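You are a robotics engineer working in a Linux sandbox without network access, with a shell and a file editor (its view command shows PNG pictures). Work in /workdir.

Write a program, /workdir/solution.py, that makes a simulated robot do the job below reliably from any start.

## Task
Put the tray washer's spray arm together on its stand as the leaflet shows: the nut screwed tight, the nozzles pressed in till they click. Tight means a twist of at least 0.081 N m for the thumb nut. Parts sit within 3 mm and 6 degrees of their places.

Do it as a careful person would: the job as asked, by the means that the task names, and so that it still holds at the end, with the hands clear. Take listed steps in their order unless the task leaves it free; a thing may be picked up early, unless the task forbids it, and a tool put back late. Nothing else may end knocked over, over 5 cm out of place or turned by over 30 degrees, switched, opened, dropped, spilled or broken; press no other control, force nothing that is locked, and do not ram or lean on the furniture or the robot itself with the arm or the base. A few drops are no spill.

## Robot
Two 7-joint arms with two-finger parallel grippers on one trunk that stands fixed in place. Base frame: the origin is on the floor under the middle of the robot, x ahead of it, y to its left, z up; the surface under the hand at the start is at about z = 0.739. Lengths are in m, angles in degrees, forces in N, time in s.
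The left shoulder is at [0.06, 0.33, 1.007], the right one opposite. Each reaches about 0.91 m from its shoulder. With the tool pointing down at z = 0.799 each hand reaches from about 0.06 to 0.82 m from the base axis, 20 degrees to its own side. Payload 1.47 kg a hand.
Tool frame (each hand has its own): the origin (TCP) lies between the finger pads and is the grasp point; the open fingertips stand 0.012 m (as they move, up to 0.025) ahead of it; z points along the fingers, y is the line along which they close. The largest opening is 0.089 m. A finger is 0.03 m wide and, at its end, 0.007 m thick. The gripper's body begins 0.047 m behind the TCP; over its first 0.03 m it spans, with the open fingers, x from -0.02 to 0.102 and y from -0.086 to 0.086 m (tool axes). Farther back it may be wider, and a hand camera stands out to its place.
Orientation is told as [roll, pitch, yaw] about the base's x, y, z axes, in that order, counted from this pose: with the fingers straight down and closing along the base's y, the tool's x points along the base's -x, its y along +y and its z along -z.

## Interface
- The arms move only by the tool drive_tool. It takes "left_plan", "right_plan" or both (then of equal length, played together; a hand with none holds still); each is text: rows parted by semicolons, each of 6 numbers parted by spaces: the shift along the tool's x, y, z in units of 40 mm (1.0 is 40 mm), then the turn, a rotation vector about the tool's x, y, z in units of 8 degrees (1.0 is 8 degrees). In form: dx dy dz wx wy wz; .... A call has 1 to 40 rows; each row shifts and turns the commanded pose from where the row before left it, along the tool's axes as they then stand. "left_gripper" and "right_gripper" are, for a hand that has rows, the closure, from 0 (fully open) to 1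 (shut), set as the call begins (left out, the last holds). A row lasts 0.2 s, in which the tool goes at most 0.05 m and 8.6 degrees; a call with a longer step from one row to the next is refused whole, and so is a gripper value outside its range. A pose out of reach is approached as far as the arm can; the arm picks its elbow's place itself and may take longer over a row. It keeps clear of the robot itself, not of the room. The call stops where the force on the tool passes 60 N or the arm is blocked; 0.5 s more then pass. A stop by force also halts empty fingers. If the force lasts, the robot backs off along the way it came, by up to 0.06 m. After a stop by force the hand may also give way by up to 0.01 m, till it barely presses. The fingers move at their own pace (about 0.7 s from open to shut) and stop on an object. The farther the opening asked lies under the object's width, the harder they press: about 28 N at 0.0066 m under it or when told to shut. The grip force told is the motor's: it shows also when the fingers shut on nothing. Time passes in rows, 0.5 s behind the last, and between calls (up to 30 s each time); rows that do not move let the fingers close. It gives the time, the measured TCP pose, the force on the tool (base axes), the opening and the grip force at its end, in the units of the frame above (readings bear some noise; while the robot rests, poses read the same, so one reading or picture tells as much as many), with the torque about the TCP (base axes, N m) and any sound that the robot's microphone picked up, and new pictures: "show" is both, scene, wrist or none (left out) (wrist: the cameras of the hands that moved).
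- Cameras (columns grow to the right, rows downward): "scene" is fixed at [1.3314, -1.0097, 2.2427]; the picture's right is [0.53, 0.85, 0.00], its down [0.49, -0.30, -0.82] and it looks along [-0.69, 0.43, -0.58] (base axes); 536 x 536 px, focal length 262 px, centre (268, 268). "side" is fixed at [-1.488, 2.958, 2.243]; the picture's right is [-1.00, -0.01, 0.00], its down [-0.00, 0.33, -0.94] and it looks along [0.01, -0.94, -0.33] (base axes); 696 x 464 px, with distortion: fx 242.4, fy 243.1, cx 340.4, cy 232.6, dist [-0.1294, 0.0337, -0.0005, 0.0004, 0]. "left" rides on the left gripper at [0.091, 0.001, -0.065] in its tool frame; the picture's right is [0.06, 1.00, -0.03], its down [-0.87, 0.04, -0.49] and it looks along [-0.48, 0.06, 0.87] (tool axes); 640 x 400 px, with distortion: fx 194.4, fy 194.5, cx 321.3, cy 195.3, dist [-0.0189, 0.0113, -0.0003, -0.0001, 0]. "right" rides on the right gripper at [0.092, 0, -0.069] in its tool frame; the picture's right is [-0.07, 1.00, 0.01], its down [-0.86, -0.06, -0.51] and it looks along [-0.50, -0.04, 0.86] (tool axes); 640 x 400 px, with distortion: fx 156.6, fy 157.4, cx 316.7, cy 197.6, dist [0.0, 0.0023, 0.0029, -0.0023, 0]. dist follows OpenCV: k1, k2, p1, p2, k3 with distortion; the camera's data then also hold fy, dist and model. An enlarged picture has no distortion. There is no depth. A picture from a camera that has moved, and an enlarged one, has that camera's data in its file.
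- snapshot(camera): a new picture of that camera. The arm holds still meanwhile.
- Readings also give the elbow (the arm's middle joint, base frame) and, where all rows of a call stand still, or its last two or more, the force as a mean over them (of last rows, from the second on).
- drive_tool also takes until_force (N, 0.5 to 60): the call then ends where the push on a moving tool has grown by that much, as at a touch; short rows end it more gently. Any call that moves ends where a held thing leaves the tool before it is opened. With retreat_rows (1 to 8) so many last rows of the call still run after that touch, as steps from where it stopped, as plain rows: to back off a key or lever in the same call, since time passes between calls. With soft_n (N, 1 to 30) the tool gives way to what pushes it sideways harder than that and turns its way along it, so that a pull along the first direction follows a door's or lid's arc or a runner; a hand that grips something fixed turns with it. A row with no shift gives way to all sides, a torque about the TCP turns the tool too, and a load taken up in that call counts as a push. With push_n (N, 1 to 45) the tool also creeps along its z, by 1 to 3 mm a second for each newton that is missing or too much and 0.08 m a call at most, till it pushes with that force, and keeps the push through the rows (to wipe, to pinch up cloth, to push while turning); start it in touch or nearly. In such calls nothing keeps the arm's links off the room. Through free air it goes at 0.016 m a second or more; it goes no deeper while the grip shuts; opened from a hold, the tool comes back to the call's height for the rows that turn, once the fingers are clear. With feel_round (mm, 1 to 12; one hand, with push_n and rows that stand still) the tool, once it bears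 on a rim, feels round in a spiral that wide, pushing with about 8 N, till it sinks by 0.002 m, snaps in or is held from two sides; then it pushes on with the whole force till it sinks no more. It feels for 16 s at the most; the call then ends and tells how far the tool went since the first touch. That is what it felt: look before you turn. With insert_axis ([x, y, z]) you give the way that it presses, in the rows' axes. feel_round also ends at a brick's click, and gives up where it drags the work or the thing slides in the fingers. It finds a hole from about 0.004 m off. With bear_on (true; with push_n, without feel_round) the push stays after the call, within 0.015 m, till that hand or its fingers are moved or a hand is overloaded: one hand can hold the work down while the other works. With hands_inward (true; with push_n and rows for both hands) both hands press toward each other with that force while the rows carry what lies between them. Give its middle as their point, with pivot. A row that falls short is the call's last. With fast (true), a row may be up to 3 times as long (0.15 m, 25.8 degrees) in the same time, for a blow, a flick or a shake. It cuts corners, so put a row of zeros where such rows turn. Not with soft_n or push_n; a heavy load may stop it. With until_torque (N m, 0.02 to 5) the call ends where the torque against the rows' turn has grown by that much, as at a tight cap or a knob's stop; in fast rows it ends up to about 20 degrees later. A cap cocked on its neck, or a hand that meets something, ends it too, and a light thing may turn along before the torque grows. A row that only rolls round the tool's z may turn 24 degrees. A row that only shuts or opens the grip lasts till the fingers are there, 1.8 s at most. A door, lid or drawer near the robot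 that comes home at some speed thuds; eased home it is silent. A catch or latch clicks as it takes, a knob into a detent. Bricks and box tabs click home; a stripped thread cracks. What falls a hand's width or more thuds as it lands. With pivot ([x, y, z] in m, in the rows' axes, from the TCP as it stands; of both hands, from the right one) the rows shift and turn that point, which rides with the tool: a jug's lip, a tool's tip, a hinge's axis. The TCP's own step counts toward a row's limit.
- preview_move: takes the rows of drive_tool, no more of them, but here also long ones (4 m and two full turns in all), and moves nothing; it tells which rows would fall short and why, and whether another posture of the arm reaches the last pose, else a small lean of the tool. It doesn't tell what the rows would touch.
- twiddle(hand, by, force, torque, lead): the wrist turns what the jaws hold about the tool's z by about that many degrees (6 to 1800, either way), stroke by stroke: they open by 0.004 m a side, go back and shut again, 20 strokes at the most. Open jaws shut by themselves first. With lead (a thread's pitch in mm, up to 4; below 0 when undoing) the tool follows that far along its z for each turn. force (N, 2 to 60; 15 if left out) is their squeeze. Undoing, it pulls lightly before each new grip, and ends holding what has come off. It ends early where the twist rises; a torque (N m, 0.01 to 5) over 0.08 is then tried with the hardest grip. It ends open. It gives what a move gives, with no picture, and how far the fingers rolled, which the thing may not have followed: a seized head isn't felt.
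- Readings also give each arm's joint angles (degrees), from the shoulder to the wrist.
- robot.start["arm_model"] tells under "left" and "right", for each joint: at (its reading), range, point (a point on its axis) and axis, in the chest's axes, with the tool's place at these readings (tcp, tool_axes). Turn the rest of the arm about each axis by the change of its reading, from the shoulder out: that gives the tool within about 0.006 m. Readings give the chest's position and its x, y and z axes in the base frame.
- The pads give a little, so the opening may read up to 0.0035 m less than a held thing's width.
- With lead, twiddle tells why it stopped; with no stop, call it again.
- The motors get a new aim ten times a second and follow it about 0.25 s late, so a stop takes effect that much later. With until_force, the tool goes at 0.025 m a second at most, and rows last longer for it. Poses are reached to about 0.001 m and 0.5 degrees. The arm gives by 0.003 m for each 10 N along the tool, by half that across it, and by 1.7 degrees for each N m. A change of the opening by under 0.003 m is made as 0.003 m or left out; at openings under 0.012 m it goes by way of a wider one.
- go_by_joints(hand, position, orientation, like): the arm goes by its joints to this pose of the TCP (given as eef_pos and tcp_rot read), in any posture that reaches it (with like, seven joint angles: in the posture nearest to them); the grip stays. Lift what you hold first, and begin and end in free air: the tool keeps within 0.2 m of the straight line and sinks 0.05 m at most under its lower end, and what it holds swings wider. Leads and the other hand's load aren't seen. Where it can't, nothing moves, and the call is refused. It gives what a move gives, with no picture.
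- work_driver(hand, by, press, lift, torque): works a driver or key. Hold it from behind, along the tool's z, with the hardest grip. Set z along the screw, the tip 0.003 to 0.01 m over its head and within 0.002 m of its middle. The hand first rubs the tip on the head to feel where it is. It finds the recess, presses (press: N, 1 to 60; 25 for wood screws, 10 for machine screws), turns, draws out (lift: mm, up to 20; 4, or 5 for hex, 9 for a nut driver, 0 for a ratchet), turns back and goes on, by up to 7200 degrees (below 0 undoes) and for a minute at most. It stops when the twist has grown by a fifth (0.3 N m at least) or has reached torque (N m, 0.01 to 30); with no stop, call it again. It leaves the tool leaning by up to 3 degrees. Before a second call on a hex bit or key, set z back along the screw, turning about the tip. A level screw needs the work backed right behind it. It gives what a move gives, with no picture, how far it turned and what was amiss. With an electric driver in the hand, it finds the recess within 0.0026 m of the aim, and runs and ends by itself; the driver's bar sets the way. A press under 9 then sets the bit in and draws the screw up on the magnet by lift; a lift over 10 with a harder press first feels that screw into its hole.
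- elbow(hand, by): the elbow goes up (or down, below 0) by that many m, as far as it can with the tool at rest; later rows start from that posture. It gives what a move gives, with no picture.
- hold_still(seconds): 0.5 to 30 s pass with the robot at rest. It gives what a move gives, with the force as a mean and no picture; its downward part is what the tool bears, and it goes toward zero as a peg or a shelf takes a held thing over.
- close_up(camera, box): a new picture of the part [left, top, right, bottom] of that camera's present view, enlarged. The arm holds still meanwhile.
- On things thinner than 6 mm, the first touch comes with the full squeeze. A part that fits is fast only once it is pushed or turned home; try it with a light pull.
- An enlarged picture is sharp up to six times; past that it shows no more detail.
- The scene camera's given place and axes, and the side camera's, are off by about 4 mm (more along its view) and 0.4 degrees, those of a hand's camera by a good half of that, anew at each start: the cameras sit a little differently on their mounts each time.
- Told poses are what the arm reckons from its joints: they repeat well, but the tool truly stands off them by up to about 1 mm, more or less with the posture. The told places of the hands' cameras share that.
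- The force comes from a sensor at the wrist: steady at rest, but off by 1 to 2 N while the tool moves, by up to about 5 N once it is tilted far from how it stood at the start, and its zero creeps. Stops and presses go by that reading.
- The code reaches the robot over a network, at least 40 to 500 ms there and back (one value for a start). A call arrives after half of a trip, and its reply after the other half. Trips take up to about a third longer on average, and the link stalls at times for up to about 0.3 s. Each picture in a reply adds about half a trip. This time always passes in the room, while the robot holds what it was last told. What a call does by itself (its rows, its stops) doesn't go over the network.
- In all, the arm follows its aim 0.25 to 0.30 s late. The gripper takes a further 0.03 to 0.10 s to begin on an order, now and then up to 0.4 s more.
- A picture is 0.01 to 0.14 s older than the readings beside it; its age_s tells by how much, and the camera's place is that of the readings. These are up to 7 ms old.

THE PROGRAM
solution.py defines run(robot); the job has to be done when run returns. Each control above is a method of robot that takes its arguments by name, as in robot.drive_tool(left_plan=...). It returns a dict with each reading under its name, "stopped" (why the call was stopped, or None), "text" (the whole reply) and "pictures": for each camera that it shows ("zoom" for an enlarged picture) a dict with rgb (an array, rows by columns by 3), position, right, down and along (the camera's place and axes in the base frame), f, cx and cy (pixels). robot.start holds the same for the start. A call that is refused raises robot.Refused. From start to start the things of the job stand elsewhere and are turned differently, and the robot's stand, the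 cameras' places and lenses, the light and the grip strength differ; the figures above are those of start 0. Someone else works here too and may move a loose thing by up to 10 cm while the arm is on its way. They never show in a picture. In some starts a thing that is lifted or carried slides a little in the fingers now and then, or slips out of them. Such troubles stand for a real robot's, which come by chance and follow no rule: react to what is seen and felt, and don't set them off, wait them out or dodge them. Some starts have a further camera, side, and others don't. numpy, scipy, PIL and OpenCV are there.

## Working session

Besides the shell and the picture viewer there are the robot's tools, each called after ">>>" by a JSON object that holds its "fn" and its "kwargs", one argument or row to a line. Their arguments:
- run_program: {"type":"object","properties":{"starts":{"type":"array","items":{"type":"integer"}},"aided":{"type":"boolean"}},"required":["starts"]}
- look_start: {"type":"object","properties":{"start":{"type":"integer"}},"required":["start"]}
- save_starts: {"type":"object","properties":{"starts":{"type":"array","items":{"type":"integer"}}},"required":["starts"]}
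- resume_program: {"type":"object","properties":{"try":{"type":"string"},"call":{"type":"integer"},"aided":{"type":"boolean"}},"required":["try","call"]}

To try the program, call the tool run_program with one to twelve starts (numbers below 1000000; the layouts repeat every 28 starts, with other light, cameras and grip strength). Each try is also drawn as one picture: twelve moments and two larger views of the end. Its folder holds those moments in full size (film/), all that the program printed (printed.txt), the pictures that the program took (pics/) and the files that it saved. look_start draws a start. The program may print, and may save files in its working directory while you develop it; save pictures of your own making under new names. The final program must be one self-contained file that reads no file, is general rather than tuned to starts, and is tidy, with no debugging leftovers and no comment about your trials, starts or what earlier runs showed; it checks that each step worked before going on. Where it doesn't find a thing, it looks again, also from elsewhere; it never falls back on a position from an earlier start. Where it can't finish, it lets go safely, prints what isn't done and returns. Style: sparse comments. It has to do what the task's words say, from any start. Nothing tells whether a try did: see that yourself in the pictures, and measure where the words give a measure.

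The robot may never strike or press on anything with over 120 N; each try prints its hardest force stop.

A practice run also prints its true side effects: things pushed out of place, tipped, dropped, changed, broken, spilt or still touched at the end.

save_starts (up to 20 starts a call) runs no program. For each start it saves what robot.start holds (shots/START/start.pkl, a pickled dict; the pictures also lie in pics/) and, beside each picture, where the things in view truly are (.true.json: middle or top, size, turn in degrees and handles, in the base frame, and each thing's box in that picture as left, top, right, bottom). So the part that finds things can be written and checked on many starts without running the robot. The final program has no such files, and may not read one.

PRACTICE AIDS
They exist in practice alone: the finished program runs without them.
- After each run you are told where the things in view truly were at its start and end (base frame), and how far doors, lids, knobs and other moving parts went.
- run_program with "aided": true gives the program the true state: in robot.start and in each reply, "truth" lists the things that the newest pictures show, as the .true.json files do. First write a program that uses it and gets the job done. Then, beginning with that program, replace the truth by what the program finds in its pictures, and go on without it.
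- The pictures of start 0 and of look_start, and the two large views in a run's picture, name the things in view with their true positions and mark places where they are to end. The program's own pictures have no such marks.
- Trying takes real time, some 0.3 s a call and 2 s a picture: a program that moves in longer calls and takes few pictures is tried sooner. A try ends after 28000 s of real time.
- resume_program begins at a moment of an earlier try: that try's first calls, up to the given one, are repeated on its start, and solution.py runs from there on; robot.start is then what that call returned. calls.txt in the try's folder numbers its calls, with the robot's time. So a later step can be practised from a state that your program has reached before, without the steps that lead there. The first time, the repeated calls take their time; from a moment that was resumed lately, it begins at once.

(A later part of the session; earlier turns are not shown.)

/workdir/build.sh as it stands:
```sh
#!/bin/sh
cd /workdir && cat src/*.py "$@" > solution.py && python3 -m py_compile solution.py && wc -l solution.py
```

>>> {"fn": "run_program", "kwargs": {
  "starts": [200,210,213],
  "aided": true
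}}

```text
start 200: the program ran to its end; ended at 169 s after 123 calls; force stops 0; side effects: none; picture: runs/067_start200/film.png
truly, at the start (base frame, m): spindle stand middle [0.652, 0.0, 0.796], turned 81.0 degrees; yellow bearing ring middle [0.652, -0.304, 0.753], turned 35.0 degrees; black bearing ring middle [0.558, -0.26, 0.753], turned 81.0 degrees; spray arm middle [0.794, -0.283, 0.758], turned 84.0 degrees; red nozzle middle [0.678, 0.218, 0.768], turned 4.0 degrees; blue nozzle middle [0.744, 0.25, 0.768], turned 114.0 degrees; blue nozzle middle [0.693, 0.266, 0.768], turned 19.0 degrees; blue nozzle middle [0.664, 0.171, 0.768], turned 126.0 degrees; blue nozzle middle [0.73, 0.203, 0.768], turned -21.0 degrees; red nozzle middle [0.715, 0.155, 0.768], turned -90.0 degrees; thumb nut middle [0.566, 0.128, 0.755], turned 98.0 degrees; leaflet middle [0.405, 0.083, 0.883], turned 84.0 degrees; descaling basin middle [0.522, 0.48, 0.79], turned 82.0 degrees; nozzle holder middle [0.704, 0.211, 0.756], turned 73.0 degrees
truly, at the end (base frame, m): spindle stand middle [0.652, 0.0, 0.796], turned 81.0 degrees; yellow bearing ring middle [0.653, 0.0, 0.796], turned 66.0 degrees; black bearing ring middle [0.558, -0.26, 0.753], turned 81.0 degrees; spray arm middle [0.652, 0.0, 0.811], turned 40.0 degrees; red nozzle middle [0.678, 0.218, 0.768], turned 4.0 degrees; blue nozzle middle [0.744, 0.25, 0.768], turned 114.0 degrees; blue nozzle middle [0.693, 0.266, 0.768], turned 19.0 degrees; blue nozzle middle [0.664, 0.171, 0.768], turned 126.0 degrees; blue nozzle middle [0.73, 0.203, 0.768], turned -21.0 degrees; red nozzle middle [0.715, 0.155, 0.768], turned -90.0 degrees; thumb nut middle [0.566, 0.128, 0.755], turned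 98.0 degrees; descaling basin middle [0.522, 0.48, 0.79], turned 82.0 degrees; citric acid box middle [0.345, -0.497, 0.772], turned 119.0 degrees
The spray arm is assembled.

start 210: the program ran to its end; ended at 273 s after 210 calls; force stops 0; side effects: none; picture: runs/067_start210/film.png
truly, at the start (base frame, m): spindle stand middle [0.619, -0.113, 0.784], turned 93.0 degrees; yellow bearing ring middle [0.496, -0.321, 0.739], turned 87.0 degrees; black bearing ring middle [0.598, -0.401, 0.739], turned 60.0 degrees; spray arm middle [0.881, -0.298, 0.744], turned 99.0 degrees; red nozzle middle [0.702, 0.14, 0.755], turned 0.0 degrees; blue nozzle middle [0.775, 0.123, 0.755], turned 81.0 degrees; blue nozzle middle [0.677, 0.184, 0.755], turned -167.0 degrees; blue nozzle middle [0.728, 0.096, 0.755], turned 55.0 degrees; blue nozzle middle [0.724, 0.211, 0.755], turned -123.0 degrees; red nozzle middle [0.75, 0.167, 0.755], turned 156.0 degrees; thumb nut middle [0.583, 0.003, 0.742], turned 93.0 degrees; descaling basin middle [0.35, 0.288, 0.774], turned 41.0 degrees; leaflet middle [0.392, -0.055, 0.858], turned 99.0 degrees; nozzle holder middle [0.726, 0.153, 0.743], turned 120.0 degrees
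truly, at the end (base frame, m): spindle stand middle [0.619, -0.113, 0.784], turned 93.0 degrees; yellow bearing ring middle [0.619, -0.113, 0.783], turned 103.0 degrees; black bearing ring middle [0.598, -0.401, 0.739], turned 60.0 degrees; spray arm middle [0.619, -0.113, 0.799], turned -110.0 degrees; red nozzle middle [0.702, 0.14, 0.755], turned 0.0 degrees; blue nozzle middle [0.775, 0.123, 0.755], turned 81.0 degrees; blue nozzle middle [0.677, 0.184, 0.755], turned -167.0 degrees; blue nozzle middle [0.728, 0.096, 0.755], turned 55.0 degrees; blue nozzle middle [0.724, 0.211, 0.755], turned -123.0 degrees; red nozzle middle [0.75, 0.167, 0.755], turned 156.0 degrees; thumb nut middle [0.583, 0.003, 0.742], turned 93.0 degrees; citric acid box middle [0.379, -0.62, 0.761], turned 101.0 degrees
#141 the bar has left the fingers
The spray arm is assembled.

start 213: the program ran to its end; ended at 164 s after 125 calls; force stops 0; side effects: none; picture: runs/067_start213/film.png
truly, at the start (base frame, m): spindle stand middle [0.683, 0.024, 0.792], turned 102.0 degrees; yellow bearing ring middle [0.704, -0.18, 0.749], turned 50.0 degrees; black bearing ring middle [0.65, -0.341, 0.749], turned 78.0 degrees; spray arm middle [0.875, -0.198, 0.754], turned 124.0 degrees; red nozzle middle [0.708, 0.271, 0.764], turned 176.0 degrees; blue nozzle middle [0.745, 0.239, 0.764], turned -17.0 degrees; blue nozzle middle [0.637, 0.264, 0.764], turned 64.0 degrees; blue nozzle middle [0.671, 0.303, 0.764], turned -142.0 degrees; blue nozzle middle [0.673, 0.232, 0.764], turned 69.0 degrees; red nozzle middle [0.71, 0.2, 0.764], turned -121.0 degrees; thumb nut middle [0.599, 0.186, 0.752], turned 78.0 degrees; leaflet middle [0.445, -0.016, 0.875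], turned 87.0 degrees; descaling basin middle [0.355, 0.478, 0.788], turned 71.0 degrees; nozzle holder middle [0.691, 0.251, 0.753], turned 139.0 degrees
truly, at the end (base frame, m): spindle stand middle [0.683, 0.024, 0.792], turned 102.0 degrees; yellow bearing ring middle [0.683, 0.025, 0.792], turned 65.0 degrees; black bearing ring middle [0.65, -0.341, 0.749], turned 78.0 degrees; spray arm middle [0.683, 0.024, 0.806], turned -130.0 degrees; red nozzle middle [0.708, 0.271, 0.764], turned 176.0 degrees; blue nozzle middle [0.745, 0.239, 0.764], turned -17.0 degrees; blue nozzle middle [0.637, 0.264, 0.764], turned 64.0 degrees; blue nozzle middle [0.671, 0.303, 0.764], turned -142.0 degrees; blue nozzle middle [0.673, 0.232, 0.764], turned 69.0 degrees; red nozzle middle [0.71, 0.2, 0.764], turned -121.0 degrees; thumb nut middle [0.599, 0.186, 0.752], turned 78.0 degrees; citric acid box middle [0.484, -0.547, 0.789], turned 48.0 degrees; descaling basin middle [0.355, 0.478, 0.788], turned 71.0 degrees
The spray arm is assembled.
```

```bash
cd /workdir && for s in 200 210 213; do echo == $s; grep -n -E "draw_in|plan_slide|= confirm|!!" runs/067_start$s/log.txt | cut -c1-190; done; head -40 /tmp/p2.txt | cut -c1-200
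```

```text
== 200
83:   = confirm <yellow [651.7 -304.6 752.5] y0.0 t0.0 err[-0.3 -0.6 -0.5] tt0> 
126:  > plan_slide <bar [794 -284 756.5] y84.0 t0.0 err[0 -1 -1.5] tt0> (14) inf .
127:  = plan_slide TopNudge right -119 8 (-10, -10, -10) -> <bar [773.2 -280.3 756.5] y76.0 t0.0> 
128:  > draw_in TopNudge right -119 8 (-10, -10, -10) -> <bar [773.2 -280.3 756.5] y76.0 t0.0>
138:   = confirm <bar [793.9 -282.3 756.5] y84.2 t0.0 err[-0.1 0.7 -1.5] tt0> 
152:  > plan_slide <bar [757.6 -274.4 756.5] y83.7 t0.0 err[-0.4 0.6 -1.5] tt0> (14) 0.712 .
163:   = confirm <bar [757.2 -276.4 756.5] y83.6 t0.0 err[-0.8 -1.4 -1.5] tt0> 
== 210
78:   = confirm <yellow [497 -322.7 740.4] y0.0 t0.0 err[1 -1.7 1.4] tt0> 
141:  > plan_slide <bar [881 -299 744.5] y99.0 t0.0 err[0 -1 0.5] tt0> (9) inf .
142:  = plan_slide TopNudge right 119 38 (-30, -10, -10) -> <bar [792.3 -346.2 744.5] y137.0 t0.0> 
143:  > draw_in TopNudge right 119 38 (-30, -10, -10) -> <bar [792.3 -346.2 744.5] y137.0 t0.0>
154:   = confirm <bar [882 -298.6 744.5] y98.9 t0.0 err[1 -0.6 0.5] tt0> 
170:  > plan_slide <bar [777.2 -285.7 744.5] y145.5 t0.0> (9) 1.74 .
184:  > plan_slide <bar [773.2 -285.7 744.5] y151.5 t0.0> (9) 1.77 .
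195:  > plan_slide <bar [815.2 -311.6 744.5] y153.2 t0.0 err[0.2 -1.6 0.5] tt0> (9) 4.21 .
196:  = plan_slide TopNudge right 119 8 (-10, -10, -10) -> <bar [806.8 -331.4 744.5] y161.2 t0.0> 
197:  > draw_in TopNudge right 119 8 (-10, -10, -10) -> <bar [806.8 -331.4 744.5] y161.2 t0.0>
207:   = confirm <bar [815.2 -311.6 744.5] y153.2 t0.0 err[0.2 -1.6 0.5] tt0> 
220:   = confirm <bar [807 -329.8 744.5] y161.1 t0.0 err[0 -1.8 0.5] tt0> 
221:  > plan_slide <bar [807 -329.8 744.5] y161.1 t0.0 err[0 -1.8 0.5] tt0> (9) 2.32 .
232:   = confirm <bar [806.6 -329.4 744.5] y161.1 t0.0 err[-0.4 -1.4 0.5] tt0> 
238:   !! close_on Trouble('the bar has left the fingers')
293:  > plan_slide <bar [806 -329 744.5] y159.0 t0.0 err[-1 -2 0.5] tt0> (9) 4.14 .
294:  = plan_slide TopNudge right 119 15 (-10, -10, -10) -> <bar [796.6 -368.2 744.5] y174.0 t0.0> 
295:  > draw_in TopNudge right 119 15 (-10, -10, -10) -> <bar [796.6 -368.2 744.5] y174.0 t0.0>
307:   = confirm <bar [807.7 -328.3 744.5] y158.3 t0.0 err[0.7 -1.3 0.5] tt0> 
320:  > plan_slide <bar [798.6 -354.7 744.5] y177.7 t0.0 err[0.6 -0.7 0.5] tt0> (9) 3.3 .
331:   = confirm <bar [797.9 -354.7 744.5] y177.7 t0.0 err[-0.1 -0.7 0.5] tt0> 
== 213
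83:   = confirm <yellow [705.3 -180.8 749.5] y0.0 t0.0 err[1.3 -0.8 0.5] tt0> 
124:  > plan_slide <bar [878 -197 753.4] y124.5 t0.0 err[3 1 -0.6] tt0> (12) inf .
125:  = plan_slide TopNudge right 119 38 (-25, -10, -10) -> <bar [820.6 -274.5 753.4] y162.5 t0.0> 
126:  > draw_in TopNudge right 119 38 (-25, -10, -10) -> <bar [820.6 -274.5 753.4] y162.5 t0.0>
137:   = confirm <bar [876.1 -199 753.4] y124.5 t0.0 err[1.1 -1 -0.6] tt0> 
153:  > plan_slide <bar [826.7 -212.5 753.4] y10.5 t0.0 err[3.7 -0.5 -0.6] tt0> (12) 4.71 .
164:   = confirm <bar [824.2 -212.4 753.4] y9.2 t0.0 err[1.2 -0.4 -0.6] tt0> 
```

```bash
cd /workdir; pgrep -af plan2; head -40 /tmp/p2.txt | cut -c1-200; sed -n 141,200p runs/067_start210/log.txt | cut -c1-200
```

```text
  > plan_slide <bar [881 -299 744.5] y99.0 t0.0 err[0 -1 0.5] tt0> (9) inf .
  = plan_slide TopNudge right 119 38 (-30, -10, -10) -> <bar [792.3 -346.2 744.5] y137.0 t0.0> 
  > draw_in TopNudge right 119 38 (-30, -10, -10) -> <bar [792.3 -346.2 744.5] y137.0 t0.0>
   #101 t123 drive r gripper=1 p[620.9 -114 893.1] r[0 -0 150] F[0.1 -0.4 0.5] w0.0 T-0.02 
   #102 t125 go_by r  p[856.3 -179.3 886.2] r[0 30 -169] F[0.6 -0.1 -0.1] w0.0 T0.02 
   #103 t126 go_by r  p[856.2 -178.9 840.3] r[0 30 -169] F[0.3 0.3 -0.5] w0.0 T-0.02 
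   #104 t0 hold 
   > confirm right <bar [881 -299 744.5] y99.0 t0.0 err[0 -1 0.5] tt0>
    #105 snapshot r
    fit <bar [882 -298.6 744.5] y98.9 t0.0 err[1 -0.6 0.5] tt0> q0.63 
    fit <bar [897.2 -395.5 744.5] y98.9 t0.0> q0.38 
    fit <bar [889.6 -347 744.5] y98.9 t0.0> q0.41 
    fit <bar [874.3 -250.2 744.5] y98.9 t0.0> q0.36 
   = confirm <bar [882 -298.6 744.5] y98.9 t0.0 err[1 -0.6 0.5] tt0> 
   #106 t129 drive r  p[857.5 -178.7 812.1] r[0 30 -169] F[0.1 0.3 0.6] w0.0 T-0.04 
   #107 t131 drive r until_force=6 p[857.4 -178.8 785.5] r[0 30 -169] F[0.5 -0.3 0.3] w0.0 T0.02 
   #108 t131 drive r gripper=1 p[857.1 -178.9 785.1] r[0 30 -169] F[0.5 -0.3 0.2] w0.0 T0.02 
   #109 t140 drive r until_force=12 p[710.4 -264 780.9] r[-0 10 -174] F[0.5 0.9 4.6] w0.0 T0.01 
   #110 t140 drive r gripper=1 p[710.4 -264 780.9] r[-0 10 -174] F[0.6 0.9 4.4] w0.0 T0.01 
   #111 t142 drive r  p[708.9 -265.1 831.7] r[0 10 -174] F[0 -0.3 0.2] w0.0 T0.01 
   > confirm right <bar [793.2 -345.7 744.5] y136.9 t0.0>
    #112 snapshot r
    fit <bar [792.6 -345.1 744.5] y137.6 t0.0> q0.13 
    fit <bar [871.1 -396.3 744.5] y137.1 t0.0> q0.12 
    fit <bar [841.8 -370.5 744.5] y137.6 t0.0> q0.14 
    fit <bar [756.6 -311.6 744.5] y137.8 t0.0> q0.12 
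    > look_round right <bar [793.2 -345.7 744.5] y136.9 t0.0>
     #113 snapshot r
     > take_stock (.) . (bar)
  > plan_slide <bar [777.2 -285.7 744.5] y145.5 t0.0> (9) 1.74 .
  > take <bar [777.2 -285.7 744.5] y145.5 t0.0> right ([776.9 -285.5 764.6] y146 l-10)
   #114 t144 drive r gripper=0.446 p[709.4 -265 832.1] r[0 10 -174] F[0.2 -0.2 0.3] w49.3 T0.0 
   #115 t145 go_by r  p[777.3 -285.7 819.2] r[-0 10 146] F[0.1 -0.2 0] w49.3 T0.01 
   #116 t0 hold 
   > confirm right <bar [777.2 -285.7 744.5] y145.5 t0.0>
    #117 snapshot r
    fit <bar [786.9 -287.1 744.5] y148.2 t0.0> q0.18 
    fit <bar [855.8 -342.9 744.5] y144.6 t0.0> q0.22 
    fit <bar [814.7 -311.6 744.5] y145.9 t0.0 err[-0.3 -1.6 0.5] tt0> q0.23 
    fit <bar [731.9 -259.3 744.5] y149.7 t0.0> q0.24 
    > look_round right <bar [777.2 -285.7 744.5] y145.5 t0.0>
     #118 snapshot r
     > take_stock (.) . (bar)
  > plan_slide <bar [773.2 -285.7 744.5] y151.5 t0.0> (9) 1.77 .
  > take <bar [773.2 -285.7 744.5] y151.5 t0.0> right ([772.9 -285.5 764.6] y152 l-10)
   #119 t148 drive r gripper=0.446 p[777.4 -285.9 819.6] r[-0 10 145] F[0 -0.1 0.2] w49.3 T0.01 
   #120 t149 go_by r  p[772.2 -285.6 818.8] r[0 10 152] F[0.5 -0.2 0.2] w49.3 T-0.01 
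   #121 t0 hold 
   > confirm right <bar [773.2 -285.7 744.5] y151.5 t0.0>
    #122 snapshot r
    fit <bar [771.4 -289.6 744.5] y153.2 t0.0> q0.50 
    fit <bar [859.1 -333.8 744.5] y153.2 t0.0> q0.47 
    fit <bar [815.2 -311.6 744.5] y153.2 t0.0 err[0.2 -1.6 0.5] tt0> q0.70 
    fit <bar [727.7 -267.4 744.5] y153.2 t0.0> q0.38 
  > plan_slide <bar [815.2 -311.6 744.5] y153.2 t0.0 err[0.2 -1.6 0.5] tt0> (9) 4.21 .
  = plan_slide TopNudge right 119 8 (-10, -10, -10) -> <bar [806.8 -331.4 744.5] y161.2 t0.0> 
  > draw_in TopNudge right 119 8 (-10, -10, -10) -> <bar [806.8 -331.4 744.5] y161.2 t0.0>
   #123 t152 drive r gripper=1 p[772.4 -285.5 819.3] r[0 10 152] F[0.4 -0.2 0.3] w0.0 T0.0 
   #124 t153 go_by r  p[713.4 -260.8 839.9] r[0 10 -174] F[0 -0.1 0.3] w0.0 T0.0 
   #125 t0 hold 
```

```bash
cd /workdir && cp -r src dev/src_067 && ./build.sh && awk 'length>120{print FILENAME": "FNR}' solution.py; python3 -m pyflakes solution.py 2>&1 | head; ps -o pid,etime,time,cmd -p 15390,15391
```

```text
2158 solution.py
python3.13: No module named pyflakes
  PID     ELAPSED     TIME CMD
```

>>> {"fn": "run_program", "kwargs": {
  "starts": [280,281,283,284,286,287,288,290,291,292,294,296]
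}}

```text
start 280: the program ran to its end; ended at 840 s after 682 calls; force stops 0; side effects: none; picture: runs/068_start280/film.png
truly, at the start (base frame, m): spindle stand middle [0.709, 0.075, 0.787], turned -90.0 degrees; black bearing ring middle [0.878, 0.375, 0.744], turned -89.0 degrees; yellow bearing ring middle [0.766, 0.298, 0.744], turned -95.0 degrees; spray arm middle [0.523, 0.222, 0.749], turned -81.0 degrees; red nozzle middle [0.557, -0.27, 0.759], turned 68.0 degrees; blue nozzle middle [0.545, -0.172, 0.759], turned 56.0 degrees; blue nozzle middle [0.604, -0.215, 0.759], turned 38.0 degrees; blue nozzle middle [0.598, -0.166, 0.759], turned 164.0 degrees; blue nozzle middle [0.551, -0.221, 0.759], turned -100.0 degrees; red nozzle middle [0.61, -0.263, 0.759], turned -74.0 degrees; thumb nut middle [0.75, -0.086, 0.747], turned -99.0 degrees; nozzle holder middle [0.578, -0.218, 0.748], turned -83.0 degrees
truly, at the end (base frame, m): spindle stand middle [0.709, 0.075, 0.787], turned -90.0 degrees; black bearing ring middle [0.708, 0.075, 0.787], turned -59.0 degrees; yellow bearing ring middle [0.709, 0.075, 0.816], turned -106.0 degrees; spray arm middle [0.709, 0.074, 0.802], turned 142.0 degrees; red nozzle middle [0.597, 0.162, 0.814], turned -179.0 degrees; blue nozzle middle [0.746, 0.045, 0.814], turned 97.0 degrees; blue nozzle middle [0.634, 0.133, 0.814], turned 0.0 degrees; blue nozzle middle [0.671, 0.103, 0.814], turned -161.0 degrees; blue nozzle middle [0.783, 0.016, 0.814], turned -38.0 degrees; red nozzle middle [0.82, -0.013, 0.814], turned 25.0 degrees; thumb nut middle [0.709, 0.075, 0.83], turned -119.0 degrees
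The spray arm is assembled.

start 281: the program ran to its end; ended at 683 s after 455 calls; force stops 0; side effects: none; picture: runs/068_start281/film.png
truly, at the start (base frame, m): spindle stand middle [0.679, 0.051, 0.789], turned -88.0 degrees; black bearing ring middle [0.766, -0.118, 0.744], turned -79.0 degrees; yellow bearing ring middle [0.687, 0.319, 0.744], turned -59.0 degrees; spray arm middle [0.468, 0.272, 0.749], turned -106.0 degrees; red nozzle middle [0.52, -0.231, 0.76], turned 129.0 degrees; blue nozzle middle [0.583, -0.313, 0.76], turned -155.0 degrees; blue nozzle middle [0.551, -0.272, 0.76], turned -169.0 degrees; blue nozzle middle [0.565, -0.198, 0.76], turned -172.0 degrees; blue nozzle middle [0.596, -0.239, 0.76], turned -105.0 degrees; red nozzle middle [0.627, -0.28, 0.76], turned 37.0 degrees; thumb nut middle [0.664, 0.199, 0.747], turned -65.0 degrees; nozzle holder middle [0.574, -0.256, 0.748], turned -53.0 degrees
truly, at the end (base frame, m): spindle stand middle [0.679, 0.051, 0.789], turned -88.0 degrees; black bearing ring middle [0.68, 0.051, 0.789], turned -81.0 degrees; yellow bearing ring middle [0.68, 0.051, 0.82], turned -91.0 degrees; spray arm middle [0.679, 0.05, 0.805], turned 128.0 degrees; red nozzle middle [0.771, -0.067, 0.818], turned 19.0 degrees; blue nozzle middle [0.649, 0.089, 0.818], turned -179.0 degrees; blue nozzle middle [0.618, 0.128, 0.818], turned -11.0 degrees; blue nozzle middle [0.71, 0.011, 0.818], turned -162.0 degrees; blue nozzle middle [0.741, -0.028, 0.818], turned -6.0 degrees; red nozzle middle [0.587, 0.167, 0.818], turned 15.0 degrees; thumb nut middle [0.679, 0.051, 0.834], turned 170.0 degrees
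The spray arm is assembled.

start 283: the program ran to its end; ended at 791 s after 577 calls; force stops 0; side effects: none; picture: runs/068_start283/film.png
truly, at the start (base frame, m): spindle stand middle [0.717, -0.049, 0.788], turned -69.0 degrees; black bearing ring middle [0.705, 0.153, 0.744], turned -84.0 degrees; yellow bearing ring middle [0.71, -0.235, 0.744], turned -61.0 degrees; spray arm middle [0.483, 0.135, 0.748], turned -89.0 degrees; red nozzle middle [0.588, -0.198, 0.759], turned 164.0 degrees; blue nozzle middle [0.557, -0.264, 0.759], turned 73.0 degrees; blue nozzle middle [0.607, -0.244, 0.759], turned 131.0 degrees; blue nozzle middle [0.569, -0.151, 0.759], turned -171.0 degrees; blue nozzle middle [0.519, -0.171, 0.759], turned 24.0 degrees; red nozzle middle [0.538, -0.218, 0.759], turned 72.0 degrees; thumb nut middle [0.684, 0.241, 0.746], turned -61.0 degrees; nozzle holder middle [0.563, -0.208, 0.747], turned -68.0 degrees
truly, at the end (base frame, m): spindle stand middle [0.717, -0.049, 0.788], turned -69.0 degrees; black bearing ring middle [0.718, -0.049, 0.787], turned -70.0 degrees; yellow bearing ring middle [0.717, -0.049, 0.817], turned -50.0 degrees; spray arm middle [0.717, -0.049, 0.802], turned 121.0 degrees; red nozzle middle [0.791, -0.174, 0.815], turned 136.0 degrees; blue nozzle middle [0.668, 0.034, 0.815], turned 43.0 degrees; blue nozzle middle [0.766, -0.132, 0.815], turned -93.0 degrees; blue nozzle middle [0.742, -0.091, 0.815], turned -123.0 degrees; blue nozzle middle [0.692, -0.008, 0.815], turned 17.0 degrees; red nozzle middle [0.644, 0.075, 0.816], turned 17.0 degrees; thumb nut middle [0.717, -0.049, 0.831], turned 44.0 degrees
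The spray arm is assembled.

start 284: the program ran to its end; ended at 1230 s after 905 calls; force stops 0; side effects: none; picture: runs/068_start284/film.png
truly, at the start (base frame, m): spindle stand middle [0.652, 0.0, 0.796], turned 81.0 degrees; yellow bearing ring middle [0.652, -0.304, 0.753], turned 35.0 degrees; black bearing ring middle [0.558, -0.26, 0.753], turned 81.0 degrees; spray arm middle [0.794, -0.283, 0.758], turned 84.0 degrees; red nozzle middle [0.678, 0.218, 0.768], turned 4.0 degrees; blue nozzle middle [0.744, 0.25, 0.768], turned 114.0 degrees; blue nozzle middle [0.693, 0.266, 0.768], turned 19.0 degrees; blue nozzle middle [0.664, 0.171, 0.768], turned 126.0 degrees; blue nozzle middle [0.73, 0.203, 0.768], turned -21.0 degrees; red nozzle middle [0.715, 0.155, 0.768], turned -90.0 degrees; thumb nut middle [0.566, 0.128, 0.755], turned 98.0 degrees; leaflet middle [0.405, 0.083, 0.883], turned 84.0 degrees; descaling basin middle [0.522, 0.48, 0.79], turned 82.0 degrees
truly, at the end (base frame, m): spindle stand middle [0.652, 0.001, 0.796], turned 79.0 degrees; yellow bearing ring middle [0.652, 0.001, 0.796], turned 105.0 degrees; black bearing ring middle [0.652, 0.0, 0.826], turned 171.0 degrees; spray arm middle [0.652, 0.0, 0.811], turned 107.0 degrees; red nozzle middle [0.611, 0.137, 0.823], turned 98.0 degrees; blue nozzle middle [0.68, -0.091, 0.823], turned 72.0 degrees; blue nozzle middle [0.625, 0.092, 0.823], turned 18.0 degrees; blue nozzle middle [0.666, -0.045, 0.823], turned -20.0 degrees; blue nozzle middle [0.639, 0.046, 0.823], turned 9.0 degrees; red nozzle middle [0.694, -0.137, 0.823], turned 2.0 degrees; thumb nut middle [0.652, 0.001, 0.839], turned -98.0 degrees; descaling basin middle [0.522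, 0.48, 0.79], turned 82.0 degrees; citric acid box middle [0.345, -0.497, 0.772], turned 119.0 degrees
The spray arm is assembled.

start 286: the program ran to its end; ended at 707 s after 501 calls; force stops 0; side effects: none; picture: runs/068_start286/film.png
truly, at the start (base frame, m): spindle stand middle [0.573, -0.069, 0.792], turned 88.0 degrees; yellow bearing ring middle [0.512, -0.276, 0.748], turned 121.0 degrees; black bearing ring middle [0.508, -0.173, 0.748], turned 76.0 degrees; spray arm middle [0.874, -0.127, 0.753], turned 103.0 degrees; red nozzle middle [0.609, 0.128, 0.763], turned 88.0 degrees; blue nozzle middle [0.665, 0.177, 0.763], turned 137.0 degrees; blue nozzle middle [0.662, 0.076, 0.763], turned 37.0 degrees; blue nozzle middle [0.607, 0.078, 0.763], turned 133.0 degrees; blue nozzle middle [0.663, 0.126, 0.763], turned -50.0 degrees; red nozzle middle [0.611, 0.179, 0.763], turned -137.0 degrees; thumb nut middle [0.503, 0.204, 0.75], turned 99.0 degrees; leaflet middle [0.389, -0.077, 0.872], turned 84.0 degrees; descaling basin middle [0.369, 0.421, 0.784], turned 131.0 degrees; nozzle holder middle [0.636, 0.127, 0.751], turned 88.0 degrees
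truly, at the end (base frame, m): spindle stand middle [0.573, -0.068, 0.792], turned 82.0 degrees; yellow bearing ring middle [0.573, -0.068, 0.792], turned 132.0 degrees; black bearing ring middle [0.572, -0.068, 0.822], turned 84.0 degrees; spray arm middle [0.573, -0.068, 0.807], turned 95.0 degrees; red nozzle middle [0.587, -0.213, 0.82], turned 123.0 degrees; blue nozzle middle [0.582, -0.165, 0.82], turned -127.0 degrees; blue nozzle middle [0.578, -0.117, 0.82], turned 55.0 degrees; blue nozzle middle [0.564, 0.028, 0.82], turned -148.0 degrees; blue nozzle middle [0.569, -0.02, 0.82], turned -46.0 degrees; red nozzle middle [0.56, 0.077, 0.82], turned 153.0 degrees; thumb nut middle [0.573, -0.068, 0.836], turned 124.0 degrees; descaling basin middle [0.369, 0.421, 0.784], turned 131.0 degrees; citric acid box middle [0.314, -0.521, 0.768], turned 80.0 degrees
The spray arm is assembled.

start 287: the program ran to its end; ended at 829 s after 547 calls; force stops 0; side effects: none; picture: runs/068_start287/film.png
truly, at the start (base frame, m): spindle stand middle [0.588, -0.028, 0.783], turned 127.0 degrees; yellow bearing ring middle [0.677, -0.267, 0.739], turned 55.0 degrees; black bearing ring middle [0.604, -0.312, 0.739], turned 82.0 degrees; spray arm middle [0.855, -0.169, 0.744], turned 57.0 degrees; red nozzle middle [0.688, 0.173, 0.754], turned 16.0 degrees; blue nozzle middle [0.658, 0.242, 0.754], turned -135.0 degrees; blue nozzle middle [0.679, 0.288, 0.754], turned -26.0 degrees; blue nozzle middle [0.638, 0.196, 0.754], turned -141.0 degrees; blue nozzle middle [0.708, 0.22, 0.754], turned -120.0 degrees; red nozzle middle [0.729, 0.266, 0.754], turned -62.0 degrees; thumb nut middle [0.55, 0.23, 0.741], turned 102.0 degrees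; leaflet middle [0.337, 0.002, 0.863], turned 89.0 degrees; descaling basin middle [0.31, 0.479, 0.778], turned 121.0 degrees; nozzle holder middle [0.683, 0.231, 0.742], turned 66.0 degrees; citric acid box middle [0.363, -0.439, 0.759], turned 79.0 degrees
truly, at the end (base frame, m): spindle stand middle [0.588, -0.028, 0.783], turned 127.0 degrees; yellow bearing ring middle [0.588, -0.028, 0.783], turned 85.0 degrees; black bearing ring middle [0.589, -0.028, 0.813], turned 108.0 degrees; spray arm middle [0.589, -0.028, 0.798], turned 98.0 degrees; red nozzle middle [0.609, -0.172, 0.811], turned -142.0 degrees; blue nozzle middle [0.595, -0.076, 0.811], turned -94.0 degrees; blue nozzle middle [0.582, 0.02, 0.811], turned -69.0 degrees; blue nozzle middle [0.602, -0.124, 0.81], turned -178.0 degrees; blue nozzle middle [0.576, 0.069, 0.81], turned -84.0 degrees; red nozzle middle [0.569, 0.117, 0.811], turned -128.0 degrees; thumb nut middle [0.588, -0.028, 0.827], turned 137.0 degrees; citric acid box middle [0.363, -0.439, 0.759], turned 79.0 degrees; descaling basin middle [0.31, 0.479, 0.778], turned 121.0 degrees
The spray arm is assembled.

start 288: the program ran to its end; ended at 736 s after 473 calls; force stops 0; side effects: none; picture: runs/068_start288/film.png
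truly, at the start (base frame, m): spindle stand middle [0.642, 0.012, 0.798], turned 91.0 degrees; yellow bearing ring middle [0.594, -0.153, 0.753], turned 108.0 degrees; black bearing ring middle [0.628, -0.383, 0.753], turned 75.0 degrees; spray arm middle [0.845, -0.172, 0.757], turned 102.0 degrees; red nozzle middle [0.704, 0.278, 0.768], turned 59.0 degrees; blue nozzle middle [0.75, 0.247, 0.768], turned -37.0 degrees; blue nozzle middle [0.675, 0.235, 0.768], turned -133.0 degrees; blue nozzle middle [0.693, 0.161, 0.768], turned 59.0 degrees; blue nozzle middle [0.647, 0.192, 0.768], turned 57.0 degrees; red nozzle middle [0.721, 0.204, 0.768], turned -19.0 degrees; thumb nut middle [0.599, 0.24, 0.755], turned 65.0 degrees; leaflet middle [0.417, 0.089, 0.87], turned 79.0 degrees; descaling basin middle [0.409, 0.462, 0.792], turned 134.0 degrees; citric acid box middle [0.29, -0.413, 0.772], turned 97.0 degrees; nozzle holder middle [0.698, 0.219, 0.756], turned 56.0 degrees
truly, at the end (base frame, m): spindle stand middle [0.642, 0.012, 0.798], turned 91.0 degrees; yellow bearing ring middle [0.642, 0.012, 0.797], turned 130.0 degrees; black bearing ring middle [0.642, 0.012, 0.828], turned 105.0 degrees; spray arm middle [0.642, 0.012, 0.813], turned 40.0 degrees; red nozzle middle [0.755, 0.108, 0.826], turned -6.0 degrees; blue nozzle middle [0.717, 0.076, 0.826], turned -59.0 degrees; blue nozzle middle [0.567, -0.053, 0.826], turned -153.0 degrees; blue nozzle middle [0.68, 0.044, 0.826], turned 6.0 degrees; blue nozzle middle [0.604, -0.021, 0.826], turned 39.0 degrees; red nozzle middle [0.529, -0.085, 0.826], turned -38.0 degrees; thumb nut middle [0.642, 0.012, 0.842], turned 162.0 degrees; descaling basin middle [0.409, 0.462, 0.792], turned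 134.0 degrees; citric acid box middle [0.29, -0.413, 0.772], turned 97.0 degrees
The spray arm is assembled.

start 290: the program ran to its end; ended at 578 s after 417 calls; force stops 0; side effects: none; picture: runs/068_start290/film.png
truly, at the start (base frame, m): spindle stand middle [0.629, -0.024, 0.785], turned 76.0 degrees; yellow bearing ring middle [0.673, -0.18, 0.743], turned 94.0 degrees; black bearing ring middle [0.639, -0.285, 0.743], turned 79.0 degrees; spray arm middle [0.825, -0.151, 0.747], turned 86.0 degrees; red nozzle middle [0.702, 0.174, 0.757], turned -174.0 degrees; blue nozzle middle [0.753, 0.224, 0.757], turned -126.0 degrees; blue nozzle middle [0.701, 0.223, 0.757], turned 92.0 degrees; blue nozzle middle [0.704, 0.126, 0.757], turned 27.0 degrees; blue nozzle middle [0.754, 0.176, 0.757], turned -55.0 degrees; red nozzle middle [0.756, 0.127, 0.757], turned 63.0 degrees; thumb nut middle [0.566, 0.1, 0.745], turned 116.0 degrees; leaflet middle [0.429, -0.118, 0.868], turned 93.0 degrees; descaling basin middle [0.337, 0.392, 0.779], turned 129.0 degrees; citric acid box middle [0.382, -0.435, 0.801], turned 45.0 degrees; nozzle holder middle [0.728, 0.175, 0.746], turned 92.0 degrees
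truly, at the end (base frame, m): spindle stand middle [0.629, -0.025, 0.785], turned 76.0 degrees; yellow bearing ring middle [0.629, -0.025, 0.785], turned 110.0 degrees; black bearing ring middle [0.629, -0.025, 0.814], turned 111.0 degrees; spray arm middle [0.628, -0.025, 0.799], turned 94.0 degrees; red nozzle middle [0.637, -0.164, 0.812], turned -170.0 degrees; blue nozzle middle [0.625, 0.022, 0.812], turned -156.0 degrees; blue nozzle middle [0.631, -0.071, 0.812], turned 97.0 degrees; blue nozzle middle [0.634, -0.118, 0.812], turned 47.0 degrees; blue nozzle middle [0.622, 0.068, 0.812], turned -97.0 degrees; red nozzle middle [0.619, 0.115, 0.812], turned 20.0 degrees; thumb nut middle [0.629, -0.025, 0.827], turned 169.0 degrees; citric acid box middle [0.382, -0.435, 0.801], turned 45.0 degrees; descaling basin middle [0.337, 0.392, 0.779], turned 129.0 degrees
The spray arm is assembled.

start 291: the program ran to its end; ended at 633 s after 434 calls; force stops 0; side effects: none; picture: runs/068_start291/film.png
truly, at the start (base frame, m): spindle stand middle [0.618, -0.047, 0.795], turned 91.0 degrees; yellow bearing ring middle [0.596, -0.472, 0.753], turned 104.0 degrees; black bearing ring middle [0.644, -0.233, 0.753], turned 50.0 degrees; spray arm middle [0.739, -0.311, 0.757], turned 92.0 degrees; red nozzle middle [0.679, 0.149, 0.767], turned -85.0 degrees; blue nozzle middle [0.728, 0.134, 0.767], turned -9.0 degrees; blue nozzle middle [0.706, 0.241, 0.767], turned 74.0 degrees; blue nozzle middle [0.692, 0.195, 0.767], turned -115.0 degrees; blue nozzle middle [0.742, 0.18, 0.767], turned -179.0 degrees; red nozzle middle [0.755, 0.226, 0.767], turned 74.0 degrees; thumb nut middle [0.556, 0.126, 0.755], turned 50.0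 degrees; leaflet middle [0.408, -0.038, 0.873], turned 89.0 degrees; descaling basin middle [0.42, 0.371, 0.789], turned 68.0 degrees
truly, at the end (base frame, m): spindle stand middle [0.619, -0.047, 0.795], turned 90.0 degrees; yellow bearing ring middle [0.619, -0.047, 0.794], turned 147.0 degrees; black bearing ring middle [0.619, -0.047, 0.823], turned 65.0 degrees; spray arm middle [0.618, -0.047, 0.809], turned -121.0 degrees; red nozzle middle [0.547, -0.166, 0.821], turned -146.0 degrees; blue nozzle middle [0.595, -0.087, 0.822], turned -23.0 degrees; blue nozzle middle [0.571, -0.126, 0.822], turned -16.0 degrees; blue nozzle middle [0.642, -0.008, 0.821], turned -134.0 degrees; blue nozzle middle [0.666, 0.032, 0.821], turned 148.0 degrees; red nozzle middle [0.689, 0.072, 0.822], turned 28.0 degrees; thumb nut middle [0.619, -0.047, 0.836], turned -27.0 degrees; citric acid box middle [0.345, -0.588, 0.772], turned 56.0 degrees; descaling basin middle [0.42, 0.371, 0.789], turned 68.0 degrees
The spray arm is assembled.

start 292: the program ran to its end; ended at 595 s after 477 calls; force stops 0; side effects: none; picture: runs/068_start292/film.png
truly, at the start (base frame, m): spindle stand middle [0.6, -0.02, 0.797], turned 83.0 degrees; yellow bearing ring middle [0.652, -0.132, 0.753], turned 80.0 degrees; black bearing ring middle [0.588, -0.274, 0.753], turned 104.0 degrees; spray arm middle [0.823, -0.132, 0.758], turned 84.0 degrees; red nozzle middle [0.593, 0.263, 0.768], turned -123.0 degrees; blue nozzle middle [0.535, 0.309, 0.768], turned -48.0 degrees; blue nozzle middle [0.53, 0.359, 0.768], turned -85.0 degrees; blue nozzle middle [0.584, 0.364, 0.768], turned -111.0 degrees; blue nozzle middle [0.589, 0.313, 0.768],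 turned -7.0 degrees; red nozzle middle [0.539, 0.258, 0.768], turned -51.0 degrees; thumb nut middle [0.452, 0.226, 0.755], turned 92.0 degrees; leaflet middle [0.421, -0.094, 0.886], turned 104.0 degrees; descaling basin middle [0.303, 0.427, 0.791], turned 44.0 degrees; nozzle holder middle [0.562, 0.311, 0.756], turned 95.0 degrees
truly, at the end (base frame, m): spindle stand middle [0.6, -0.02, 0.797], turned 83.0 degrees; yellow bearing ring middle [0.6, -0.02, 0.797], turned 99.0 degrees; black bearing ring middle [0.6, -0.02, 0.827], turned 138.0 degrees; spray arm middle [0.6, -0.02, 0.812], turned 92.0 degrees; red nozzle middle [0.605, -0.165, 0.825], turned 141.0 degrees; blue nozzle middle [0.598, 0.029, 0.825], turned -48.0 degrees; blue nozzle middle [0.603, -0.117, 0.825], turned -52.0 degrees; blue nozzle middle [0.597, 0.078, 0.825], turned -126.0 degrees; blue nozzle middle [0.602, -0.068, 0.825], turned -4.0 degrees; red nozzle middle [0.595, 0.126, 0.825], turned -124.0 degrees; thumb nut middle [0.6, -0.02, 0.841], turned -146.0 degrees; citric acid box middle [0.297, -0.449, 0.79], turned 45.0 degrees; descaling basin middle [0.303, 0.427, 0.791], turned 44.0 degrees; nozzle holder middle [0.562, 0.311, 0.756], turned 95.0 degrees
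The spray arm is assembled.

start 294: the program ran to its end; ended at 381 s after 211 calls; force stops 0; side effects: none; picture: runs/068_start294/film.png
truly, at the start (base frame, m): spindle stand middle [0.619, -0.113, 0.784], turned 93.0 degrees; yellow bearing ring middle [0.496, -0.321, 0.739], turned 87.0 degrees; black bearing ring middle [0.598, -0.401, 0.739], turned 60.0 degrees; spray arm middle [0.881, -0.298, 0.744], turned 99.0 degrees; red nozzle middle [0.702, 0.14, 0.755], turned 0.0 degrees; blue nozzle middle [0.775, 0.123, 0.755], turned 81.0 degrees; blue nozzle middle [0.677, 0.184, 0.755], turned -167.0 degrees; blue nozzle middle [0.728, 0.096, 0.755], turned 55.0 degrees; blue nozzle middle [0.724, 0.211, 0.755], turned -123.0 degrees; red nozzle middle [0.75, 0.167, 0.755], turned 156.0 degrees; thumb nut middle [0.583, 0.003, 0.742], turned 93.0 degrees; leaflet middle [0.392, -0.055, 0.858], turned 99.0 degrees
truly, at the end (base frame, m): spindle stand middle [0.619, -0.113, 0.784], turned 93.0 degrees; yellow bearing ring middle [0.62, -0.113, 0.783], turned 103.0 degrees; black bearing ring middle [0.598, -0.401, 0.739], turned 60.0 degrees; spray arm middle [0.882, -0.298, 0.744], turned 99.0 degrees; red nozzle middle [0.702, 0.14, 0.755], turned 0.0 degrees; blue nozzle middle [0.775, 0.123, 0.755], turned 81.0 degrees; blue nozzle middle [0.677, 0.184, 0.755], turned -167.0 degrees; blue nozzle middle [0.728, 0.096, 0.755], turned 55.0 degrees; blue nozzle middle [0.724, 0.211, 0.755], turned -123.0 degrees; red nozzle middle [0.75, 0.167, 0.755], turned 156.0 degrees; thumb nut middle [0.583, 0.003, 0.742], turned 93.0 degrees; citric acid box middle [0.379, -0.62, 0.761], turned 101.0 degrees
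Stopped: the bar was not found. Not done: putting on the bar, putting on the black ring, putting on the green nut, screwing the nut tight, pressing in a blue nozzle, pressing in a blue nozzle, pressing in a blue nozzle, pressing in a blue nozzle, pressing in a red nozzle, pressing in a red nozzle, trying the nut once more.

start 296: the program ran to its end; ended at 907 s after 668 calls; force stops 0; side effects: none; picture: runs/068_start296/film.png
truly, at the start (base frame, m): spindle stand middle [0.739, 0.03, 0.786], turned -93.0 degrees; yellow bearing ring middle [0.753, 0.309, 0.742], turned -105.0 degrees; black bearing ring middle [0.699, -0.26, 0.742], turned -118.0 degrees; spray arm middle [0.537, 0.162, 0.746], turned -111.0 degrees; red nozzle middle [0.597, -0.266, 0.757], turned -162.0 degrees; blue nozzle middle [0.598, -0.152, 0.757], turned 179.0 degrees; blue nozzle middle [0.621, -0.222, 0.757], turned -14.0 degrees; blue nozzle middle [0.645, -0.178, 0.757], turned 152.0 degrees; blue nozzle middle [0.55, -0.24, 0.757], turned 115.0 degrees; red nozzle middle [0.574, -0.196, 0.757], turned -78.0 degrees; thumb nut middle [0.77, 0.238, 0.744], turned -89.0 degrees; nozzle holder middle [0.597, -0.209, 0.745], turned -119.0 degrees
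truly, at the end (base frame, m): spindle stand middle [0.739, 0.03, 0.786], turned -93.0 degrees; yellow bearing ring middle [0.739, 0.03, 0.785], turned -47.0 degrees; black bearing ring middle [0.739, 0.03, 0.815], turned 14.0 degrees; spray arm middle [0.739, 0.03, 0.8], turned -63.0 degrees; red nozzle middle [0.805, -0.099, 0.813], turned 152.0 degrees; blue nozzle middle [0.761, -0.013, 0.813], turned 177.0 degrees; blue nozzle middle [0.695, 0.115, 0.813], turned -63.0 degrees; blue nozzle middle [0.783, -0.056, 0.813], turned 105.0 degrees; blue nozzle middle [0.717, 0.073, 0.813], turned 111.0 degrees; red nozzle middle [0.673, 0.159, 0.813], turned -112.0 degrees; thumb nut middle [0.739, 0.03, 0.829], turned -129.0 degrees
The spray arm is assembled.
```

```bash
cd /workdir && ls runs/068_start294 runs/068_start294/pics | head -120 | tr '\n' ' '; echo; sed -n '1,12p;95,215p' runs/068_start294/calls.txt | cut -c1-110; head -40 /tmp/p2.txt | cut -c1-200
```

```text
runs/068_start294: calls.txt film film.png pics printed.txt solution.py  runs/068_start294/pics: 000_left.json 000_left.png 000_right.json 000_right.png 000_scene.json 000_scene.png 000_side.json 000_side.png 009_zoom.json 009_zoom.png 011_left.json 011_left.png 015_left.json 015_left.png 016_zoom.json 016_zoom.png 020_left.json 020_left.png 024_left.json 024_left.png 029_zoom.json 029_zoom.png 031_right.json 031_right.png 035_right.json 035_right.png 036_zoom.json 036_zoom.png 040_right.json 040_right.png 044_right.json 044_right.png 050_zoom.json 050_zoom.png 054_zoom.json 054_zoom.png 066_zoom.json 066_zoom.png 071_zoom.json 071_zoom.png 077_zoom.json 077_zoom.png 082_zoom.json 082_zoom.png 083_zoom.json 083_zoom.png 094_right.json 094_right.png 103_right.json 103_right.png 104_right.json 104_right.png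 110_left.json 110_left.png 113_left.json 113_left.png 114_zoom.json 114_zoom.png 118_left.json 118_left.png 121_left.json 121_left.png 125_right.json 125_right.png 128_right.json 128_right.png 129_zoom.json 129_zoom.png 133_right.json 133_right.png 136_right.json 136_right.png 143_right.json 143_right.png 152_right.json 152_right.png 153_right.json 153_right.png 158_left.json 158_left.png 162_left.json 162_left.png 163_zoom.json 163_zoom.png 166_left.json 166_left.png 169_left.json 169_left.png 173_right.json 173_right.png 176_right.json 176_right.png 177_zoom.json 177_zoom.png 180_right.json 180_right.png 184_right.json 184_right.png 191_right.json 191_right.png 199_right.json 199_right.png 200_right.json 200_right.png 205_left.json 205_left.png 208_left.json 208_left.png 209_zoom.json 209_zoom.png 213_left.json 
1 0.9 s drive_tool
2 2.6 s drive_tool
3 3.6 s drive_tool
4 4.8 s drive_tool
5 11.7 s go_by_joints
6 13.3 s hold_still
7 14.8 s drive_tool
8 15.1 s close_up
9 16.7 s drive_tool
10 17.0 s snapshot
11 18.9 s go_by_joints
12 20.5 s hold_still
95 165.4 s snapshot
96 167.7 s go_by_joints
97 169.3 s hold_still
98 169.6 s snapshot
99 174.1 s go_by_joints
100 175.6 s hold_still
101 175.9 s snapshot
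102 177.9 s go_by_joints
103 179.5 s hold_still
104 179.8 s snapshot
105 180.2 s close_up
106 184.7 s go_by_joints
107 186.3 s hold_still
108 186.6 s snapshot
109 188.9 s go_by_joints
110 190.5 s hold_still
111 190.8 s snapshot
112 197.8 s drive_tool
113 200.3 s go_by_joints
114 201.9 s hold_still
115 204.3 s go_by_joints
116 205.9 s hold_still
117 206.2 s snapshot
118 207.8 s drive_tool
119 210.1 s drive_tool
120 211.1 s drive_tool
121 219.5 s drive_tool
122 220.6 s drive_tool
123 222.0 s drive_tool
124 222.3 s snapshot
125 222.9 s snapshot
126 224.2 s drive_tool
127 226.1 s drive_tool
128 229.8 s go_by_joints
129 231.4 s hold_still
130 231.7 s snapshot
131 233.6 s go_by_joints
132 235.2 s hold_still
133 235.5 s snapshot
134 235.9 s close_up
135 240.4 s go_by_joints
136 242.0 s hold_still
137 242.2 s snapshot
138 244.6 s go_by_joints
139 246.2 s hold_still
140 246.5 s snapshot
141 250.4 s go_by_joints
142 251.9 s hold_still
143 252.2 s snapshot
144 254.2 s go_by_joints
145 255.8 s hold_still
146 256.1 s snapshot
147 256.5 s close_up
148 260.9 s go_by_joints
149 262.6 s hold_still
150 262.8 s snapshot
151 265.2 s go_by_joints
152 266.8 s hold_still
153 267.1 s snapshot
154 274.1 s drive_tool
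155 277.0 s go_by_joints
156 278.6 s hold_still
157 281.5 s go_by_joints
158 283.1 s hold_still
159 283.4 s snapshot
160 285.0 s drive_tool
161 287.2 s drive_tool
162 288.3 s drive_tool
163 296.7 s drive_tool
164 297.7 s drive_tool
165 299.2 s drive_tool
166 299.4 s snapshot
167 300.1 s snapshot
168 301.4 s drive_tool
169 303.1 s drive_tool
170 306.6 s go_by_joints
171 308.2 s hold_still
172 308.5 s snapshot
173 310.2 s go_by_joints
174 311.8 s hold_still
175 312.1 s snapshot
176 312.5 s close_up
177 316.9 s go_by_joints
178 318.5 s hold_still
179 318.8 s snapshot
180 321.1 s go_by_joints
181 322.7 s hold_still
182 323.0 s snapshot
183 326.8 s go_by_joints
184 328.4 s hold_still
185 328.7 s snapshot
186 330.4 s go_by_joints
187 332.0 s hold_still
188 332.2 s snapshot
189 332.7 s close_up
190 337.1 s go_by_joints
191 338.7 s hold_still
192 339.0 s snapshot
193 341.3 s go_by_joints
194 342.9 s hold_still
195 343.2 s snapshot
196 350.2 s drive_tool
197 353.4 s go_by_joints
198 354.9 s hold_still
199 358.1 s go_by_joints
200 359.6 s hold_still
201 359.9 s snapshot
202 361.5 s drive_tool
203 363.8 s drive_tool
204 364.8 s drive_tool
205 373.2 s drive_tool
206 374.2 s drive_tool
207 375.6 s drive_tool
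208 375.9 s snapshot
209 376.6 s snapshot
210 378.9 s go_by_joints
211 380.5 s hold_still
ok 195 of 200 {'TopNudge': 17, 'Nudge': 83, 'Drag': 60, 'turn': 8, 'put': 0, 'retry': 4, 'nohelp': 3, 'stretch': 1, 'slant': 79}
164 Stopped: the bar could not be picked up {'lean': 20, 'Nudge': 192, 'retry': 7} [0.77 0.06] 0.76 1
171 Stopped: lost black {} [0.69 0.07] 0.68 2
180 Stopped: no hand can take the bar {'lean': 10, 'TopNudge': 1, 'retry': 7} [ 0.72 -0.04] 0.72 1
182 Stopped: no hand can take the green nut {'lean': 20, 'retry': 7} [ 0.73 -0.06] 0.72 3
188 Stopped: no hand can take the black ring {'lean': 20, 'retry': 7} [ 0.72 -0.02] 0.73 2
```

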